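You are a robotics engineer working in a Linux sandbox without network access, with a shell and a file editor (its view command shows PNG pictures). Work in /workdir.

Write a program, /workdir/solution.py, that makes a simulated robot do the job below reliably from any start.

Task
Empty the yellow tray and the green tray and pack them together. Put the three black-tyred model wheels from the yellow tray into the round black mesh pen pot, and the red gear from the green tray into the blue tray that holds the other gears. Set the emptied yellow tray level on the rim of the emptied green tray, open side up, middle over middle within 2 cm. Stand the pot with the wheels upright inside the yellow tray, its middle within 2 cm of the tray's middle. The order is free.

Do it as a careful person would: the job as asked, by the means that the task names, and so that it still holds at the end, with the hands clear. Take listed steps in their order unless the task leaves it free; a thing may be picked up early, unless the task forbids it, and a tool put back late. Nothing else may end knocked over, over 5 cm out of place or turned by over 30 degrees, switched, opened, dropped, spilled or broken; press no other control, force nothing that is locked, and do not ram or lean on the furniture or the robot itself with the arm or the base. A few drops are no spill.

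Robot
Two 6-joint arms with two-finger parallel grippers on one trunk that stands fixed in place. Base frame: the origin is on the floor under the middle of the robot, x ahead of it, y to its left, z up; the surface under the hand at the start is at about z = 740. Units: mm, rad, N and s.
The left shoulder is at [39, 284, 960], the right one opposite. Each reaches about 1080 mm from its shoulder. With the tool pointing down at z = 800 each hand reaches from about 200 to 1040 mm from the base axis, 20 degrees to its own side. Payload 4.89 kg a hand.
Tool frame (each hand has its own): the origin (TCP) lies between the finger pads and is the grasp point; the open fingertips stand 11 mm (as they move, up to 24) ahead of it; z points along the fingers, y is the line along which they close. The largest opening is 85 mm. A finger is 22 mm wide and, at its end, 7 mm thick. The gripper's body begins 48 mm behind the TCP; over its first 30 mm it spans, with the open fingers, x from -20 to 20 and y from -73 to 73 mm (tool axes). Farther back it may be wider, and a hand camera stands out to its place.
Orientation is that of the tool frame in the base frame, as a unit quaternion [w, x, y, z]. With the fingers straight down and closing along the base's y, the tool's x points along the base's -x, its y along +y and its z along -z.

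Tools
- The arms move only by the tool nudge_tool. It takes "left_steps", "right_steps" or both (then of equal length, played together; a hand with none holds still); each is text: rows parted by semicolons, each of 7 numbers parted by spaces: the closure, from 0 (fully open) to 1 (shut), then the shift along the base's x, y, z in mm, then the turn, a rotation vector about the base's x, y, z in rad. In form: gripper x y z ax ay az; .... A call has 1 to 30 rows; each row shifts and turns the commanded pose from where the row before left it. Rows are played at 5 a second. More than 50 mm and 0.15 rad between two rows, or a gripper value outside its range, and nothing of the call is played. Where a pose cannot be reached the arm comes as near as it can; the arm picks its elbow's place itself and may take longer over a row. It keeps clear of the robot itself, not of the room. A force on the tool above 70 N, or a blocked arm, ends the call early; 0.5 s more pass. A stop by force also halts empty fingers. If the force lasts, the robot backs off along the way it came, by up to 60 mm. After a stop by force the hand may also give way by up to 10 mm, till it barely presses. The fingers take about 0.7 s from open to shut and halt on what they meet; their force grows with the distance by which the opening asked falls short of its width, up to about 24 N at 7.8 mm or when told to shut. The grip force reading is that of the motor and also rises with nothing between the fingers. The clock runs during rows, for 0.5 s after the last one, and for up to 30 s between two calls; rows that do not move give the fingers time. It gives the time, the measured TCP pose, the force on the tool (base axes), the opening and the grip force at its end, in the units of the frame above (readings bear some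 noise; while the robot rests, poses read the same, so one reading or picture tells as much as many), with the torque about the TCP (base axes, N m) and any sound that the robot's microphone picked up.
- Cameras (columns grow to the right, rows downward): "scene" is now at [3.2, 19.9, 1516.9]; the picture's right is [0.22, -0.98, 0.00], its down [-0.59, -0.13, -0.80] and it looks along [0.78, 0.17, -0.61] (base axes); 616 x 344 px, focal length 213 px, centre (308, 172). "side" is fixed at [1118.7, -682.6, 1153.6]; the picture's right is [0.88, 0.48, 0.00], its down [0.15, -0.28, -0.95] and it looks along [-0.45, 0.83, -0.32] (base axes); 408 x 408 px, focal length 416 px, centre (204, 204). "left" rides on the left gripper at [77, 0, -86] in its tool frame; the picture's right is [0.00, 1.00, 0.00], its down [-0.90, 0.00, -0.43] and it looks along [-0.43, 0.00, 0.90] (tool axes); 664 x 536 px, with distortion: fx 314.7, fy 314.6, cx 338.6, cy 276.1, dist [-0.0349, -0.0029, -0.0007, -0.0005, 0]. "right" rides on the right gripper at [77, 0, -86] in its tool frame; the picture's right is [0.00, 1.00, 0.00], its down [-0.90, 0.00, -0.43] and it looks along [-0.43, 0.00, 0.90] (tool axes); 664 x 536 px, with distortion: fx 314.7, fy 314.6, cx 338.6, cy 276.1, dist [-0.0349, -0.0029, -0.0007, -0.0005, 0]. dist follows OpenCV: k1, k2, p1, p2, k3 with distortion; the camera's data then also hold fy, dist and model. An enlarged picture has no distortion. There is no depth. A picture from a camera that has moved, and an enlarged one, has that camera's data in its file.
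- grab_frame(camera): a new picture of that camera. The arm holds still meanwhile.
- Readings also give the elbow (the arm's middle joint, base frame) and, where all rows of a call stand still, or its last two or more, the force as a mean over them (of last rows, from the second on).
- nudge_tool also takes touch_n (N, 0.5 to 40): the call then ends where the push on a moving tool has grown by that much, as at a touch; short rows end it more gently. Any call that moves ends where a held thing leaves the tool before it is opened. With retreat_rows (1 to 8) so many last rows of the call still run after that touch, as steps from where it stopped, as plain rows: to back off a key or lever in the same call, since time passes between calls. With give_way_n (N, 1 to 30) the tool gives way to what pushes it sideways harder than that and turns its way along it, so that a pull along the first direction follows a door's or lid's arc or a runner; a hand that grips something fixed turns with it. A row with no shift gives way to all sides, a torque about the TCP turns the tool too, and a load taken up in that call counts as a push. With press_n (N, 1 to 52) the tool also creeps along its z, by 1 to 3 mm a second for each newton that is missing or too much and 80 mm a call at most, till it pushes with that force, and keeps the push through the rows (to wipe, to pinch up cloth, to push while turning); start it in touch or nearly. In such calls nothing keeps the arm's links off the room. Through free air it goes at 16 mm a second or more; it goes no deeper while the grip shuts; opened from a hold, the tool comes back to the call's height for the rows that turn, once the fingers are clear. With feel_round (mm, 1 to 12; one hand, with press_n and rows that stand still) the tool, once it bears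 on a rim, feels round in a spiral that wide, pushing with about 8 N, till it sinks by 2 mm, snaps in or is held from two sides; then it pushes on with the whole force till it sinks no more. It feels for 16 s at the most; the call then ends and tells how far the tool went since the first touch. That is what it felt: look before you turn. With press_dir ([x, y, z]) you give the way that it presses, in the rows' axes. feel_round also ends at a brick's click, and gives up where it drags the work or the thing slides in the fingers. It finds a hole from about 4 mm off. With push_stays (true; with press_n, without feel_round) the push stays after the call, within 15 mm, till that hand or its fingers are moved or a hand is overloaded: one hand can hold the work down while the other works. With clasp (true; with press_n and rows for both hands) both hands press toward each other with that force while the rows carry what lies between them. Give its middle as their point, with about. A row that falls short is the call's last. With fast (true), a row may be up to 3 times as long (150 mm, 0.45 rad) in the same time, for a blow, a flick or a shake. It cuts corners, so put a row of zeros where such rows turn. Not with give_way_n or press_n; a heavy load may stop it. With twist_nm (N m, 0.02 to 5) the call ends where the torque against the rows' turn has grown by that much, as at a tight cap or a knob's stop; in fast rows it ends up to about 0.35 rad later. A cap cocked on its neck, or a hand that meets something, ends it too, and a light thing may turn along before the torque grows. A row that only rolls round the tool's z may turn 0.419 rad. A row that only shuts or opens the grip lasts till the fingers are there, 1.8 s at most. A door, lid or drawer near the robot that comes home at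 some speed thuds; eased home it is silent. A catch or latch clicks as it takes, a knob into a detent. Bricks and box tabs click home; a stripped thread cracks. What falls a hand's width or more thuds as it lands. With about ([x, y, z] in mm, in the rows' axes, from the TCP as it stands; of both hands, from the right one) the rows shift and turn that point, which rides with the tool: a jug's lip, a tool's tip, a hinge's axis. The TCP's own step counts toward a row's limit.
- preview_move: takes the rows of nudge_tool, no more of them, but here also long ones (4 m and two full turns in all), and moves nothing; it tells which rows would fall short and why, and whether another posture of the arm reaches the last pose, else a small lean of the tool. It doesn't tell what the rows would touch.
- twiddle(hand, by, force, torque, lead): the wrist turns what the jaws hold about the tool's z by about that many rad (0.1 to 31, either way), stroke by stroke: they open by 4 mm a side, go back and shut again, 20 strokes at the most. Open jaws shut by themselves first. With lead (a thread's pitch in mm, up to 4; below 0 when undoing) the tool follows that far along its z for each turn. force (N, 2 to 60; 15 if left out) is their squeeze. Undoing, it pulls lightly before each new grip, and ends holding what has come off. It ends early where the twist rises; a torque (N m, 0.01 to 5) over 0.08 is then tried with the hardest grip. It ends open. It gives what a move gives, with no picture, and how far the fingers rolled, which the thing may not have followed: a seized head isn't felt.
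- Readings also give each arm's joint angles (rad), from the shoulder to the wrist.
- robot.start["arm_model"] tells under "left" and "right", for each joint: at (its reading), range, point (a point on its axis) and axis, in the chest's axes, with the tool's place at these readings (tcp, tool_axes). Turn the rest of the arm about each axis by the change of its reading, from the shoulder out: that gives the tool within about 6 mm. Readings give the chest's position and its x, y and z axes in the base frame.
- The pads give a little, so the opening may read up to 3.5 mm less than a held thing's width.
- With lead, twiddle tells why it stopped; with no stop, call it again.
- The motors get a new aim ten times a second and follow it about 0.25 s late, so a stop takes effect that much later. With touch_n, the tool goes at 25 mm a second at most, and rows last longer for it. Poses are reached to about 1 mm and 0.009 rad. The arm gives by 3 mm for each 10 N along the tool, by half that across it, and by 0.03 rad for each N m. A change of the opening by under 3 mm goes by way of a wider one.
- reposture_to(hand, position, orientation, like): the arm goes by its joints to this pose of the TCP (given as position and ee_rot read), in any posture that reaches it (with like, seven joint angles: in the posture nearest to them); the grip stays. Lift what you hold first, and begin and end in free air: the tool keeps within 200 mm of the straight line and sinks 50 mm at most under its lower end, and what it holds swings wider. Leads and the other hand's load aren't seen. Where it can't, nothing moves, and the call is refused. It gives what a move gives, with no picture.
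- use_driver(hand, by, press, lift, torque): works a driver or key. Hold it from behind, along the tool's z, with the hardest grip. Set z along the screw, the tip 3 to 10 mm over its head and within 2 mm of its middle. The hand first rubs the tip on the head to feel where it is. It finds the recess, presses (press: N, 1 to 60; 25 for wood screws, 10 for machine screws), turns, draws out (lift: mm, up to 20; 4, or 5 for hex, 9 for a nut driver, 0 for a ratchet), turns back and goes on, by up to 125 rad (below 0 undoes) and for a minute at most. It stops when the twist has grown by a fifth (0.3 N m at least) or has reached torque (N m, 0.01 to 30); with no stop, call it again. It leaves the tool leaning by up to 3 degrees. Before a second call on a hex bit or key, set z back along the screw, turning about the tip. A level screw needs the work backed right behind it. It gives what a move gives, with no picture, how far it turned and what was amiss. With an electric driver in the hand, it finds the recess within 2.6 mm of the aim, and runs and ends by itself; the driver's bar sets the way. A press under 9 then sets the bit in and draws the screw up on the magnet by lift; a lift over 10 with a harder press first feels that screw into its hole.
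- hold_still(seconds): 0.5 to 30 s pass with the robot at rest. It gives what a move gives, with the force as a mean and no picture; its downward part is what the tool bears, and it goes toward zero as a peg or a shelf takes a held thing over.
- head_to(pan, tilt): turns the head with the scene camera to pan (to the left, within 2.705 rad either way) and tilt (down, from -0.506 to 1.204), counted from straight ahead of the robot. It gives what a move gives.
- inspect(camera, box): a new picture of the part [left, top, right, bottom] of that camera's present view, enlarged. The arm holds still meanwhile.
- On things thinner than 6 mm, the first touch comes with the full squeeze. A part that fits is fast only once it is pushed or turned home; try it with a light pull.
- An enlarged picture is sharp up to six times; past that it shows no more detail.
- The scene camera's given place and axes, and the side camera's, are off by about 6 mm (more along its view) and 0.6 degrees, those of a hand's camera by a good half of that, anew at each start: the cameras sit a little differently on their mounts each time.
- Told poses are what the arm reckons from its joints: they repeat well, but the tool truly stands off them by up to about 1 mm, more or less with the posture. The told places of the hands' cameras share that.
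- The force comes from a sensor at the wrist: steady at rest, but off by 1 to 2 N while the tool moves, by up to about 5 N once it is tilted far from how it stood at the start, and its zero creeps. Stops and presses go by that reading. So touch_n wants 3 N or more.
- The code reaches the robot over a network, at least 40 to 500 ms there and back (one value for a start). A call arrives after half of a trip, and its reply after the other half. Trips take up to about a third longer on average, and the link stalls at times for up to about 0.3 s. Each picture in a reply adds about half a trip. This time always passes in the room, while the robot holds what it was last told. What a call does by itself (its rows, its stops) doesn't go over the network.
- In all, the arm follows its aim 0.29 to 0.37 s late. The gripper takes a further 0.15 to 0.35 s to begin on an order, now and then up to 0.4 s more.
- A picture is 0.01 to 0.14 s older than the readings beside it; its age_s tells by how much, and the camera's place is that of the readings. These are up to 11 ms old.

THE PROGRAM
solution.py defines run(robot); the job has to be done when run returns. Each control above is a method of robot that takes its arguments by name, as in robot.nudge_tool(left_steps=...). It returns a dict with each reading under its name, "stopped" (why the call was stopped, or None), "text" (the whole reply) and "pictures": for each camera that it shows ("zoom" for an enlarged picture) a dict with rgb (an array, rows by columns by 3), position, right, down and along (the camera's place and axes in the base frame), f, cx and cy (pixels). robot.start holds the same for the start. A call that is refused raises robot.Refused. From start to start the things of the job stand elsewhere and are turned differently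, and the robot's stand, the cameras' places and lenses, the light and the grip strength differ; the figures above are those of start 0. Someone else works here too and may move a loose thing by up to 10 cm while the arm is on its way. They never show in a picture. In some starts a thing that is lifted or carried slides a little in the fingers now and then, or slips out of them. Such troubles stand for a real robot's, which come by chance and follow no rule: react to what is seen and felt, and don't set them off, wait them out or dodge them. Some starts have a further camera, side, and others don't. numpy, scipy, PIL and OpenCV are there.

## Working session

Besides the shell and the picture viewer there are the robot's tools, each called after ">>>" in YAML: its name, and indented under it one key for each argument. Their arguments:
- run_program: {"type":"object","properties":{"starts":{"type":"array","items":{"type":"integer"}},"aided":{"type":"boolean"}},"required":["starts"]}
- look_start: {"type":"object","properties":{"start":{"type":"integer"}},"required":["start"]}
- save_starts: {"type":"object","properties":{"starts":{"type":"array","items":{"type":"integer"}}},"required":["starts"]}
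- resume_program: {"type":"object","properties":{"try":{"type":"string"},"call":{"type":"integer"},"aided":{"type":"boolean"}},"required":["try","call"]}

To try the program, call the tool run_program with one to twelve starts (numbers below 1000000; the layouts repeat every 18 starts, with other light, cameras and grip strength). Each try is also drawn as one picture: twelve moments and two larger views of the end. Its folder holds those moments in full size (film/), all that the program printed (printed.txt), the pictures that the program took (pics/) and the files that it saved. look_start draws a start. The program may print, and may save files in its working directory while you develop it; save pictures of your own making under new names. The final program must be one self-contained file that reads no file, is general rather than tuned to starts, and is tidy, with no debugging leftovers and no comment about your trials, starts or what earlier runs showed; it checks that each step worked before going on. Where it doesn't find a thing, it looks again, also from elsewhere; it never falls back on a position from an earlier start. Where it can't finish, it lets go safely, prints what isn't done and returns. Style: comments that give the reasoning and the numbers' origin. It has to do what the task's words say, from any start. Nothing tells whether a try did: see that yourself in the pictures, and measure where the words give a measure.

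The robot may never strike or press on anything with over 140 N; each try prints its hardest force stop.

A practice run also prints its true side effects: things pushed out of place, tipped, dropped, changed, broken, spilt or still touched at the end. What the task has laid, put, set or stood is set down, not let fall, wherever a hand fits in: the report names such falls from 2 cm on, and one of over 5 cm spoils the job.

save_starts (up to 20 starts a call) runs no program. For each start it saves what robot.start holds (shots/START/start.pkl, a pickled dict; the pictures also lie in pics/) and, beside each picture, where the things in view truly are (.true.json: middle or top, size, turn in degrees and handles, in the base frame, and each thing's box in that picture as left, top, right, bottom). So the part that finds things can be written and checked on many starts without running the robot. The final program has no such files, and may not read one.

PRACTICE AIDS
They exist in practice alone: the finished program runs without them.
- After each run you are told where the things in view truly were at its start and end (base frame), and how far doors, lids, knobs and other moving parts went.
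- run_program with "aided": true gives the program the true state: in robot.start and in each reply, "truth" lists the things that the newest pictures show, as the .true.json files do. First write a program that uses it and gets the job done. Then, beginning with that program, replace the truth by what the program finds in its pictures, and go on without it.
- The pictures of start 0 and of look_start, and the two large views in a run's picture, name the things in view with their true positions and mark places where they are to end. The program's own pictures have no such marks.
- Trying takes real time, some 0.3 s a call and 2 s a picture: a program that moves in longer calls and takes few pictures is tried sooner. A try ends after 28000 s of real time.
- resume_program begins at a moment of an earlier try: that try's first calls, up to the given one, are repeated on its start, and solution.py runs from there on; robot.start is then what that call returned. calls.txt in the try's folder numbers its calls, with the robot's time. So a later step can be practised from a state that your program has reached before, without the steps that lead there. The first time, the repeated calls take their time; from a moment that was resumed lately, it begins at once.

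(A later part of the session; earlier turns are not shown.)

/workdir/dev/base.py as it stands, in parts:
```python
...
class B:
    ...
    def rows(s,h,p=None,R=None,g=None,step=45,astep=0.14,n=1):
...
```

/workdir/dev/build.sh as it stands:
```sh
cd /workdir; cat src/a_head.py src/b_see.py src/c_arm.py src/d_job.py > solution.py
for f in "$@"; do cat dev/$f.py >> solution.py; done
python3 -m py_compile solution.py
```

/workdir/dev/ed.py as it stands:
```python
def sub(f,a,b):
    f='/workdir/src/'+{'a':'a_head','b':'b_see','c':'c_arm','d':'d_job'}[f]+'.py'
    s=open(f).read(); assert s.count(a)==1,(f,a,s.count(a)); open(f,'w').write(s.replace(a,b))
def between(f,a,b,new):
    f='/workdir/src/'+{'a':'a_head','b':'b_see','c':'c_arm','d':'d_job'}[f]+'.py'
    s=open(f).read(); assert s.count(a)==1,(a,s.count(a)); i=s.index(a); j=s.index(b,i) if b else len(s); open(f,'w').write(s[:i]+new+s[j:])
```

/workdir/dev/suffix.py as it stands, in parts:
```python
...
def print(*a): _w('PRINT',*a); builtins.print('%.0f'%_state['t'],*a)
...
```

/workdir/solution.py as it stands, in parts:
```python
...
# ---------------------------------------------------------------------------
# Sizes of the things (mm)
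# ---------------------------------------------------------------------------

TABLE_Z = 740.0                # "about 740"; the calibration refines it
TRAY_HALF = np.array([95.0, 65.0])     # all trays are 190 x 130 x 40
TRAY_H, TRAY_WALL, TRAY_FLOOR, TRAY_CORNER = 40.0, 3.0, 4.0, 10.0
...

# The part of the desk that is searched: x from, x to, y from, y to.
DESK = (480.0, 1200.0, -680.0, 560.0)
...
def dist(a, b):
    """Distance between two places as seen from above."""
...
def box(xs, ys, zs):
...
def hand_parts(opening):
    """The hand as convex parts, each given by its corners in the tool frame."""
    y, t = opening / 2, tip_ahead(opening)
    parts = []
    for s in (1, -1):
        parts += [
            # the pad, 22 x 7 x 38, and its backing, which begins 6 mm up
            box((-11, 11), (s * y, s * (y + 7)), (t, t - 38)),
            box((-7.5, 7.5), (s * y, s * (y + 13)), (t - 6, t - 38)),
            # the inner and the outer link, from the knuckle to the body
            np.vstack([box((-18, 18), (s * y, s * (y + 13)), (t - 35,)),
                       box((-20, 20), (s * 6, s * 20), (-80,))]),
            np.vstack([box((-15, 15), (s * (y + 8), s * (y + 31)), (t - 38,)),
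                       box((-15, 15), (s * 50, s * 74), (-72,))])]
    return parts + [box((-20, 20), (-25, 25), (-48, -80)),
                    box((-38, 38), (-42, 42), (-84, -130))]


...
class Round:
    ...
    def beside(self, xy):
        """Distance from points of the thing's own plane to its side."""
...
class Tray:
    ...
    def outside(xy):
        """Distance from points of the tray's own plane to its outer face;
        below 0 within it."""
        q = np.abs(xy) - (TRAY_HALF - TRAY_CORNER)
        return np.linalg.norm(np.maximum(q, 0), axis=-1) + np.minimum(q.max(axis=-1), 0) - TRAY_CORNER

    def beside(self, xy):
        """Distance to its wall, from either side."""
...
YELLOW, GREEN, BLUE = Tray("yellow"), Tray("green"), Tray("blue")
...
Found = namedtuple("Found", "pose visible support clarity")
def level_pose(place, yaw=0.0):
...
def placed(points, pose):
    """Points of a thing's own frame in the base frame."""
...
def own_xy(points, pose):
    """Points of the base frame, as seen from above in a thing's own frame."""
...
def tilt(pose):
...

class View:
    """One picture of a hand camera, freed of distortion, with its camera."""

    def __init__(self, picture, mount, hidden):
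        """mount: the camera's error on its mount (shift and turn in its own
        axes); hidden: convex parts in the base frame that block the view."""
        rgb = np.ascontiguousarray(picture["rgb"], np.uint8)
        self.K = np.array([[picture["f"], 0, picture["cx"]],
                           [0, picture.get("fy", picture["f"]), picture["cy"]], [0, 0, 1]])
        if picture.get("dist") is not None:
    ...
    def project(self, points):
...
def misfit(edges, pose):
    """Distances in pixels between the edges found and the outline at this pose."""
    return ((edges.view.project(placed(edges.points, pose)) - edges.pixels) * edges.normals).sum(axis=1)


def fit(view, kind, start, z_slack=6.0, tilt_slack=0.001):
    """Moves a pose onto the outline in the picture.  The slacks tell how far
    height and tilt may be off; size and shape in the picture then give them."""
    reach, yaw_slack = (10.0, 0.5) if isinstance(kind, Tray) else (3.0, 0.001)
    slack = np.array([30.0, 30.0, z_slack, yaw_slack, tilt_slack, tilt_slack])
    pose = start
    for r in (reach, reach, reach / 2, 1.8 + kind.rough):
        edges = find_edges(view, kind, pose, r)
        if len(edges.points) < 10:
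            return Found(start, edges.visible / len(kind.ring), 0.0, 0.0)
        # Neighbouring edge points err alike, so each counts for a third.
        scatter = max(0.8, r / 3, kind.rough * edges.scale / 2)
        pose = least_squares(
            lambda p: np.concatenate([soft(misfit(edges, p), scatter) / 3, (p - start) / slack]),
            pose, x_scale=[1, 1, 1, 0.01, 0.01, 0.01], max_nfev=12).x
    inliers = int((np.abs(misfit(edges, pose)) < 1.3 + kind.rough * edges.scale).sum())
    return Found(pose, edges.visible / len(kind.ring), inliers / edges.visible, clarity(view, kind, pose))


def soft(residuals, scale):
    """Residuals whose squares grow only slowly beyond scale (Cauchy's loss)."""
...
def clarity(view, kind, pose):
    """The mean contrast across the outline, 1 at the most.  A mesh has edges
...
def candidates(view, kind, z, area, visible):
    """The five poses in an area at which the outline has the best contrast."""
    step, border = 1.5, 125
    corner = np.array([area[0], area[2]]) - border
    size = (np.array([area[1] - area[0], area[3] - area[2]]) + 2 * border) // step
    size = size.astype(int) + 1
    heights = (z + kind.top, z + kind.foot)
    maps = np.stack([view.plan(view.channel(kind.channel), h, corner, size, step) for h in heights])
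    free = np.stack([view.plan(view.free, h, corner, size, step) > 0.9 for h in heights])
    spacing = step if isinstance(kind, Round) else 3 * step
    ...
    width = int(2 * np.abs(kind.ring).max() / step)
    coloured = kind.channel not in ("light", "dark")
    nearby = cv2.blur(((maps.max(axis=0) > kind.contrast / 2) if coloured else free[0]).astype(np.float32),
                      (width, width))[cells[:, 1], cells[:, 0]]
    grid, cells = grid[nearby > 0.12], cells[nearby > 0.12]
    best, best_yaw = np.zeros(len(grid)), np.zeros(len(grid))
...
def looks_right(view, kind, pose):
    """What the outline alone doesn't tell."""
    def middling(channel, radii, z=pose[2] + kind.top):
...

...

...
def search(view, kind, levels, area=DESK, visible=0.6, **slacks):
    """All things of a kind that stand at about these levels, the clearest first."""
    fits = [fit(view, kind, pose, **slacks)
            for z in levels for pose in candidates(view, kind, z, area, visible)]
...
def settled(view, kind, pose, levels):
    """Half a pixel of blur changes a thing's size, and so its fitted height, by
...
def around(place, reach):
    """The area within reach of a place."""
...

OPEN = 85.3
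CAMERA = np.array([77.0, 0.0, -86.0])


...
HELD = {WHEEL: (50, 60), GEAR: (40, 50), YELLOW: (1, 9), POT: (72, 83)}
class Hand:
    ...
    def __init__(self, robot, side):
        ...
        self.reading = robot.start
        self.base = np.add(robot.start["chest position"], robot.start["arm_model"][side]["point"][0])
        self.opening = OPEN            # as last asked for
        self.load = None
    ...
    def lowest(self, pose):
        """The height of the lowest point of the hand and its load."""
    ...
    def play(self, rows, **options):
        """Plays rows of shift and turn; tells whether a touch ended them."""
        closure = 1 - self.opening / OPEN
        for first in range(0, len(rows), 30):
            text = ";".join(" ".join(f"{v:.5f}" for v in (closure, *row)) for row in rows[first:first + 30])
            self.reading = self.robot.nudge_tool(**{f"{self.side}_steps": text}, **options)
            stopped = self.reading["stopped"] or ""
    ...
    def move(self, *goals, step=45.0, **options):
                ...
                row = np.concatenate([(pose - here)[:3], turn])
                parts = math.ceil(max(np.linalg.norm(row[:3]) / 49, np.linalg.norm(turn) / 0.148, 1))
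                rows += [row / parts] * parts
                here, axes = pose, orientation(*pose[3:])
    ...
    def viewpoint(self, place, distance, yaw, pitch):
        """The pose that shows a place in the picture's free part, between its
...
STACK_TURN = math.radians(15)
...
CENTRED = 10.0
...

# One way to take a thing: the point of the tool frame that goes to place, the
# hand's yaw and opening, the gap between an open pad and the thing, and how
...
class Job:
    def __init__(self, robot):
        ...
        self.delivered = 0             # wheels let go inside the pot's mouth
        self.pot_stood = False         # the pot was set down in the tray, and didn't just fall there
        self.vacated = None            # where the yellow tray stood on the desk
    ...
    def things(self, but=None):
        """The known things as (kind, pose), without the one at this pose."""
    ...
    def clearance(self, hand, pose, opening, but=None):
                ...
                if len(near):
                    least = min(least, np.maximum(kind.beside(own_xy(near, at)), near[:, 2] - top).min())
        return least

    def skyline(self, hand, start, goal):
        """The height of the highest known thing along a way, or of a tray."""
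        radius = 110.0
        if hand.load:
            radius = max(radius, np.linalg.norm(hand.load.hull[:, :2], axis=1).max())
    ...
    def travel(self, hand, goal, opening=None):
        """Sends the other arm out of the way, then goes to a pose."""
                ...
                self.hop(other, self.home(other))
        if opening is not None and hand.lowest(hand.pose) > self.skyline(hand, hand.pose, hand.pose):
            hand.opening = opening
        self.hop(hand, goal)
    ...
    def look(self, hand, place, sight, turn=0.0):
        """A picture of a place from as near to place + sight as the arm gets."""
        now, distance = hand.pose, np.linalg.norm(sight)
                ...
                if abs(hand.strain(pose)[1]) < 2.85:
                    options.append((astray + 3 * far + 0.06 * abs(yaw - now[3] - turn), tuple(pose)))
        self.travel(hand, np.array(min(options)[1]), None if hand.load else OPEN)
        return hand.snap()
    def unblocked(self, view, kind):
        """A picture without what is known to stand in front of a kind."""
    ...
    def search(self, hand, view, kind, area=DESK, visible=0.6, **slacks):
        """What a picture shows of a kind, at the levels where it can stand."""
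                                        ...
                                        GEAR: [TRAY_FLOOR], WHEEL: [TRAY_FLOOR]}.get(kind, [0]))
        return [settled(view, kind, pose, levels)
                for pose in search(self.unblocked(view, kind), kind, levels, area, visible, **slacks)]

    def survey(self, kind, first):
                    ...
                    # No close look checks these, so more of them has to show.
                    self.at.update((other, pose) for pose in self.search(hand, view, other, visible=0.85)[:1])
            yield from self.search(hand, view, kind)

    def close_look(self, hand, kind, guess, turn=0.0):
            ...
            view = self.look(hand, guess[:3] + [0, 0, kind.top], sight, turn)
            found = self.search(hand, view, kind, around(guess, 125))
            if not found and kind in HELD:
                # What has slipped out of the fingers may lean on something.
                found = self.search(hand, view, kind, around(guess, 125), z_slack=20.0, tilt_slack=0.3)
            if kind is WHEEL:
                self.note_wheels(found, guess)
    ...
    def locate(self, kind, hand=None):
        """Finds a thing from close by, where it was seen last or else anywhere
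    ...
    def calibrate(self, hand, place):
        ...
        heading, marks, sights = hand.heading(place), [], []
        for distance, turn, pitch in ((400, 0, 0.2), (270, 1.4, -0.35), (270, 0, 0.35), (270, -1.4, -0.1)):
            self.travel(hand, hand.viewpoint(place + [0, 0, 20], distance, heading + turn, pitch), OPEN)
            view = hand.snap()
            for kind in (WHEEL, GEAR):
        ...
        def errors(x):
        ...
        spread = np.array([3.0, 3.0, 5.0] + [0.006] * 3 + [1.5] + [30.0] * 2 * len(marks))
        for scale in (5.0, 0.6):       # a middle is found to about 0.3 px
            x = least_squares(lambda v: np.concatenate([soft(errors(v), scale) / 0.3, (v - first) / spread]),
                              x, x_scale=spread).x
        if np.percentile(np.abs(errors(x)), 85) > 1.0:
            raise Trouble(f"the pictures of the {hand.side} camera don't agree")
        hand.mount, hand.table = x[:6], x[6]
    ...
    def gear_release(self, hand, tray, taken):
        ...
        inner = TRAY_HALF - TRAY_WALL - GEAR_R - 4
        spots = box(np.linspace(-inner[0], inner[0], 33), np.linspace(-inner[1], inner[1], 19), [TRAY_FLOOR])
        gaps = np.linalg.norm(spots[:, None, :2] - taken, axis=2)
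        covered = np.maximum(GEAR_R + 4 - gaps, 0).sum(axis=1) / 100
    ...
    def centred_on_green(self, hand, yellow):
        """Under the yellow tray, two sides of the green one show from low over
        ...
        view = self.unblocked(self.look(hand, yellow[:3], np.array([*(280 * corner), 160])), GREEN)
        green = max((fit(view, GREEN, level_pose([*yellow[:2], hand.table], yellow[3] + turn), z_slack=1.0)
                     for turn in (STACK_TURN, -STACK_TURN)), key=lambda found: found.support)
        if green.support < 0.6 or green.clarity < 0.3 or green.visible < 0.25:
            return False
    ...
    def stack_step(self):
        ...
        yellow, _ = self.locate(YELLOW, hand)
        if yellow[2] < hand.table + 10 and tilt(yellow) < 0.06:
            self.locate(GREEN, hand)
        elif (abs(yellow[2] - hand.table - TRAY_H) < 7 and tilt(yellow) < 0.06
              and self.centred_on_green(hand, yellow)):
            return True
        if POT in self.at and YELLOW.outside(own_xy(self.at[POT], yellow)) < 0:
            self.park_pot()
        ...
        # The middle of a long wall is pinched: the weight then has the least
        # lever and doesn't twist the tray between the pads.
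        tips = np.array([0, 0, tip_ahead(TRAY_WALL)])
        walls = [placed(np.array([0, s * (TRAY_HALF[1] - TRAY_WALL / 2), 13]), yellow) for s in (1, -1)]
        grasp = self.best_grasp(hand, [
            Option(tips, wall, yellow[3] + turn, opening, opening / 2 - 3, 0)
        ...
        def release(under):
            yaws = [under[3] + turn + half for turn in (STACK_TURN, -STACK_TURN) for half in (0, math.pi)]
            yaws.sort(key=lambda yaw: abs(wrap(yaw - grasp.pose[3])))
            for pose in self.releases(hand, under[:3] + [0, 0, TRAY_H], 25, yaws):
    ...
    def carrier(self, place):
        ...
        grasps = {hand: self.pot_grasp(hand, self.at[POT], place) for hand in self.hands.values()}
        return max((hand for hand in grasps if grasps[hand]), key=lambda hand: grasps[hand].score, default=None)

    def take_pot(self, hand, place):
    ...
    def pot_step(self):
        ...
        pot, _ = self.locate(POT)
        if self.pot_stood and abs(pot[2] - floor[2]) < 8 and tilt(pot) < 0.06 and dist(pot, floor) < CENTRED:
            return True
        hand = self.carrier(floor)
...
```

```bash
cd /workdir && cat > /tmp/e.py <<'EOF'
exec(open('dev/ed.py').read())
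# ---- head
sub('a','''# Sizes of the things (mm)
''','''# Sizes, as measured on the things themselves
''')
sub('a','''TABLE_Z = 740.0                # "about 740"; the calibration refines it''','''TABLE_Z = 740.0                        # told as "about 740"; the calibration refines it''')
sub('a','''# The part of the desk that is searched: x from, x to, y from, y to.''','''# The part of the desk that is searched, a little more than the arms can reach:
# x from, x to, y from, y to.''')
sub('a','''    """The hand as convex parts, each given by its corners in the tool frame."""''','''    """The hand as convex parts, each given by its corners in the tool frame.
    Pads and body have the told sizes; the links are as the hand's camera shows them."""''')
# ---- see
sub('b','''        return np.linalg.norm(np.maximum(q, 0), axis=-1) + np.minimum(q.max(axis=-1), 0) - TRAY_CORNER
''','''        within = np.minimum(q.max(axis=-1), 0)
        return np.linalg.norm(np.maximum(q, 0), axis=-1) + within - TRAY_CORNER
''')
sub('b','''    return ((edges.view.project(placed(edges.points, pose)) - edges.pixels) * edges.normals).sum(axis=1)
''','''    expected = edges.view.project(placed(edges.points, pose))
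    return ((expected - edges.pixels) * edges.normals).sum(axis=1)
''')
sub('b','''    return Found(pose, edges.visible / len(kind.ring), inliers / edges.visible, clarity(view, kind, pose))
''','''    return Found(pose, edges.visible / len(kind.ring), inliers / edges.visible,
                 clarity(view, kind, pose))
''')
sub('b','''    coloured = kind.channel not in ("light", "dark")
    nearby = cv2.blur(((maps.max(axis=0) > kind.contrast / 2) if coloured else free[0]).astype(np.float32),
                      (width, width))[cells[:, 1], cells[:, 0]]
''','''    likely = free[0] if kind.channel in ("light", "dark") else maps.max(axis=0) > kind.contrast / 2
    nearby = cv2.blur(likely.astype(np.float32), (width, width))[cells[:, 1], cells[:, 0]]
''')
sub('b','''    step, border = 1.5, 125
''','''    # 1.5 mm are about a pixel; the border holds a tray's half diagonal and probes.
    step, border = 1.5, 125
''')
sub('b','''    """All things of a kind that stand at about these levels, the clearest first."""''','''    """All things of a kind that stand at about these levels, the clearest first.
    Half of the full contrast will do, as gloss and shade take some of it."""''')
sub('b','''    """What the outline alone doesn't tell."""''','''    """What the outline alone doesn't tell.  The limits lie between a thing's
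    own colours and those of its look-alikes."""''')
# ---- arm
sub('c','''        self.base = np.add(robot.start["chest position"], robot.start["arm_model"][side]["point"][0])
''','''        shoulder = robot.start["arm_model"][side]["point"][0]
        self.base = np.add(robot.start["chest position"], shoulder)
''')
sub('c','''        closure = 1 - self.opening / OPEN
        for first in range(0, len(rows), 30):
            text = ";".join(" ".join(f"{v:.5f}" for v in (closure, *row)) for row in rows[first:first + 30])
''','''        lines = [" ".join(f"{v:.5f}" for v in (1 - self.opening / OPEN, *row)) for row in rows]
        for first in range(0, len(lines), 30):
            text = ";".join(lines[first:first + 30])
''')
sub('c','''                parts = math.ceil(max(np.linalg.norm(row[:3]) / 49, np.linalg.norm(turn) / 0.148, 1))
''','''                # A row may have 50 mm and 0.15 rad.
                size = max(np.linalg.norm(row[:3]) / 49, np.linalg.norm(turn) / 0.148)
                parts = max(1, math.ceil(size))
''')
sub('c','''OPEN = 85.3
CAMERA = np.array([77.0, 0.0, -86.0])
''','''OPEN = 85.3                                # what the open fingers read
CAMERA = np.array([77.0, 0.0, -86.0])      # its told place in the tool frame
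''')
# ---- job
sub('d','''# the pot was set down in the tray, and didn't just fall there''','''# the pot was set down in the tray, and didn't fall there''')
sub('d','''                    least = min(least, np.maximum(kind.beside(own_xy(near, at)), near[:, 2] - top).min())
''','''                    gaps = np.maximum(kind.beside(own_xy(near, at)), near[:, 2] - top)
                    least = min(least, gaps.min())
''')
sub('d','''        if opening is not None and hand.lowest(hand.pose) > self.skyline(hand, hand.pose, hand.pose):
''','''        # The fingers may move on the way only if they are clear of all things.
        now = hand.pose
        if opening is not None and hand.lowest(now) > self.skyline(hand, now, now):
''')
sub('d','''        radius = 110.0
''','''        radius = 110.0                 # the camera stands out 105 mm from the tool's axis
''')
sub('d','''        """A picture of a place from as near to place + sight as the arm gets."""''','''        """A picture of a place from as near to place + sight as the arm gets;
        among equal poses, from the one nearest to this turn of the hand."""''')
sub('d','''                    options.append((astray + 3 * far + 0.06 * abs(yaw - now[3] - turn), tuple(pose)))
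''','''                    cost = astray + 3 * far + 0.06 * abs(yaw - now[3] - turn)
                    options.append((cost, tuple(pose)))
''')
sub('d','''        return [settled(view, kind, pose, levels)
                for pose in search(self.unblocked(view, kind), kind, levels, area, visible, **slacks)]
''','''        found = search(self.unblocked(view, kind), kind, levels, area, visible, **slacks)
        return [settled(view, kind, pose, levels) for pose in found]
''')
sub('d','''                    self.at.update((other, pose) for pose in self.search(hand, view, other, visible=0.85)[:1])
''','''                    for pose in self.search(hand, view, other, visible=0.85)[:1]:
                        self.at[other] = pose
''')
sub('d','''            found = self.search(hand, view, kind, around(guess, 125))
            if not found and kind in HELD:
                # What has slipped out of the fingers may lean on something.
                found = self.search(hand, view, kind, around(guess, 125), z_slack=20.0, tilt_slack=0.3)
''','''            area = around(guess, 125)
            found = self.search(hand, view, kind, area)
            if not found and kind in HELD:
                # What has slipped out of the fingers may lean on something.
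                found = self.search(hand, view, kind, area, z_slack=20.0, tilt_slack=0.3)
''')
sub('d','''        for distance, turn, pitch in ((400, 0, 0.2), (270, 1.4, -0.35), (270, 0, 0.35), (270, -1.4, -0.1)):
            self.travel(hand, hand.viewpoint(place + [0, 0, 20], distance, heading + turn, pitch), OPEN)
''','''        for distance, turn, pitch in CALIBRATION_VIEWS:
            station = hand.viewpoint(place + [0, 0, 20], distance, heading + turn, pitch)
            self.travel(hand, station, OPEN)
''')
sub('d','''# One way to take a thing:''','''# Distance, turn and pitch: a turn of the hand swings the camera's error round,
# and a change of distance or pitch tells its shift from its tilt.
CALIBRATION_VIEWS = [(400, 0, 0.2), (270, 1.4, -0.35), (270, 0, 0.35), (270, -1.4, -0.1)]

# One way to take a thing:''')
sub('d','''        for scale in (5.0, 0.6):       # a middle is found to about 0.3 px
            x = least_squares(lambda v: np.concatenate([soft(errors(v), scale) / 0.3, (v - first) / spread]),
                              x, x_scale=spread).x
''','''        for scale in (5.0, 0.6):       # a middle is found to about 0.3 px
            x = least_squares(
                lambda v: np.concatenate([soft(errors(v), scale) / 0.3, (v - first) / spread]),
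                x, x_scale=spread).x
''')
sub('d','''        spots = box(np.linspace(-inner[0], inner[0], 33), np.linspace(-inner[1], inner[1], 19), [TRAY_FLOOR])
''','''        spots = box(inner[0] * np.linspace(-1, 1, 33), inner[1] * np.linspace(-1, 1, 19),
                    [TRAY_FLOOR])
''')
sub('d','''        green = max((fit(view, GREEN, level_pose([*yellow[:2], hand.table], yellow[3] + turn), z_slack=1.0)
                     for turn in (STACK_TURN, -STACK_TURN)), key=lambda found: found.support)
''','''        under = [*yellow[:2], hand.table]
        green = max((fit(view, GREEN, level_pose(under, yellow[3] + turn), z_slack=1.0)
                     for turn in (STACK_TURN, -STACK_TURN)), key=lambda found: found.support)
        # These sides lie in the upper tray's shade, so less of an edge will do.
''')
sub('d','''        walls = [placed(np.array([0, s * (TRAY_HALF[1] - TRAY_WALL / 2), 13]), yellow) for s in (1, -1)]
''','''        walls = placed(box([0], np.array([1, -1]) * (TRAY_HALF[1] - TRAY_WALL / 2), [13]), yellow)
''')
sub('d','''        # lever and doesn't twist the tray between the pads.
''','''        # lever and doesn't twist the tray between the pads.  The tips stay
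        # 13 mm above its foot, clear of its rounded lower edge.
''')
sub('d','''            yaws = [under[3] + turn + half for turn in (STACK_TURN, -STACK_TURN) for half in (0, math.pi)]
''','''            yaws = [under[3] + s * STACK_TURN + half for s in (1, -1) for half in (0, math.pi)]
''')
sub('d','''        return max((hand for hand in grasps if grasps[hand]), key=lambda hand: grasps[hand].score, default=None)
''','''        able = [hand for hand in grasps if grasps[hand]]
        return max(able, key=lambda hand: grasps[hand].score, default=None)
''')
sub('d','''        if self.pot_stood and abs(pot[2] - floor[2]) < 8 and tilt(pot) < 0.06 and dist(pot, floor) < CENTRED:
''','''        if self.pot_stood and level_at(pot, floor[2]) and dist(pot, floor) < CENTRED:
''')
sub('d','''        if yellow[2] < hand.table + 10 and tilt(yellow) < 0.06:
            self.locate(GREEN, hand)
        elif (abs(yellow[2] - hand.table - TRAY_H) < 7 and tilt(yellow) < 0.06
              and self.centred_on_green(hand, yellow)):
            return True
''','''        if level_at(yellow, hand.table):
            self.locate(GREEN, hand)
        elif level_at(yellow, hand.table + TRAY_H) and self.centred_on_green(hand, yellow):
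            return True
''')
sub('b','''class View:
''','''def level_at(pose, z):
    """Whether a thing stands level at a height, as far as a picture tells:
    within 8 mm and 3.5 degrees."""
    return abs(pose[2] - z) < 8 and tilt(pose) < 0.06


class View:
''')
sub('d','''        if green.support''','''        if green.support''')
EOF
python3 /tmp/e.py; sh dev/build.sh; awk '{ if (length($0)>100) print FNR": "length($0) }' solution.py; sed -n '/def stack_step/,/def pot_grasp/p' solution.py; grep -n "def best_grasp" -A22 solution.py
```

```text
    def stack_step(self):
        hand = self.left
        yellow, _ = self.locate(YELLOW, hand)
        if level_at(yellow, hand.table):
            self.locate(GREEN, hand)
        elif level_at(yellow, hand.table + TRAY_H) and self.centred_on_green(hand, yellow):
            return True
        if POT in self.at and YELLOW.outside(own_xy(self.at[POT], yellow)) < 0:
            self.park_pot()
            return False
        if self.vacated is None:
            self.vacated = np.array([*yellow[:2], hand.table])
        # The middle of a long wall is pinched: the weight then has the least
        # lever and doesn't twist the tray between the pads.  The tips stay
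        # 13 mm above its foot, clear of its rounded lower edge.
        tips = np.array([0, 0, tip_ahead(TRAY_WALL)])
        walls = placed(box([0], np.array([1, -1]) * (TRAY_HALF[1] - TRAY_WALL / 2), [13]), yellow)
        grasp = self.best_grasp(hand, [
            Option(tips, wall, yellow[3] + turn, opening, opening / 2 - 3, 0)
            for opening in (24, 14) for wall in walls for turn in (0, math.pi)], 70, yellow)
        self.reach_for(hand, YELLOW, yellow, grasp, short=10)
        self.shut_on(hand, YELLOW, yellow)

        def release(under):
            yaws = [under[3] + s * STACK_TURN + half for s in (1, -1) for half in (0, math.pi)]
            yaws.sort(key=lambda yaw: abs(wrap(yaw - grasp.pose[3])))
            for pose in self.releases(hand, under[:3] + [0, 0, TRAY_H], 25, yaws):
                return pose
            raise Trouble("the green tray is out of reach")

        self.set_down(hand, self.bring_over(hand, GREEN, release))
        return False

    # ----- the pot -----

    def pot_grasp(self, hand, pot, place):
935:    def best_grasp(self, hand, options, lift, but, pitches=PITCHES):
936-        """The grasp with the most room, up to 6 mm, and pitched no more than
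937-        reach needs.  After each bump room counts for more."""
938-        weight, best = 1 + self.bumps, Grasp(None, None, -math.inf)
939-        for option in options:
940-            cost = option.cost + 0.2 * abs(wrap(option.yaw - hand.heading(option.place)))
941-            for pitch in pitches:
942-                pose = hand.unwound(pose_with(option.point, option.place, option.yaw, pitch))
943-                if weight * min(option.gap, 6) - cost - 8 * abs(pitch) <= best.score:
944-                    break
945-                if hand.reaches(pose, raised(pose, lift)):
946-                    room = min(option.gap, 6, self.clearance(hand, pose, option.opening, but))
947-                    if room > 0.8 and weight * room - cost - 8 * abs(pitch) > best.score:
948-                        best = Grasp(pose, option.opening, weight * room - cost - 8 * abs(pitch))
949-                    break
950-        return best if best.pose is not None else None
951-
952-    @staticmethod
953-    def across(kind, place):
954-        """The ways to grip a disc across, with the fingertips at this place.
955-        Beside a disc in a corner there is no room for a finger, unless the
956-        pads, 22 mm wide, are set back from the disc's middle; from 11 mm on
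957-        they hold it with their edges."""
```

```bash
cd /workdir && python3 - <<'EOF'
import re,glob,collections
c=collections.Counter()
for f in sorted(glob.glob('runs/01[3-9]*/log.txt')):
    t={}
    for l in open(f):
        m=re.search(r"calibrate \('(\w+)'.*, ([0-9.]+)\)",l)
        if m: t[m[1]]=float(m[2])
        m=re.search(r"close_look (\(.*\))",l)
        if m:
            s,k,p=eval(m[1])
            if p and s in t and k not in('wheel','red gear'):
                d=round(p[2]-t[s]); c[k,d]+=1
                if d not in(0,40,44): print(f,l.strip()[:120])
print(c)
EOF
```

```text
runs/013_start1/log.txt [320 #153] close_look ('left', 'pot', [759.37, 330.18, 787.12, 0.0, -0.03, -0.21]) cpu 0.5
runs/018_start4/log.txt [273 #134] close_look ('left', 'yellow tray', [724.81, 87.13, 750.73, 1.75, 0.0, 0.0]) cpu 1.7
runs/018_start4/log.txt [279 #138] close_look ('left', 'yellow tray', [725.01, 87.16, 750.06, 1.75, 0.0, 0.0]) cpu 0.9
Counter({('pot', 0): 295, ('yellow tray', 0): 210, ('green tray', 0): 81, ('blue tray', 0): 78, ('yellow tray', 40): 74, ('pot', 44): 70, ('pot', 47): 1, ('yellow tray', 12): 1, ('yellow tray', 11): 1})
```

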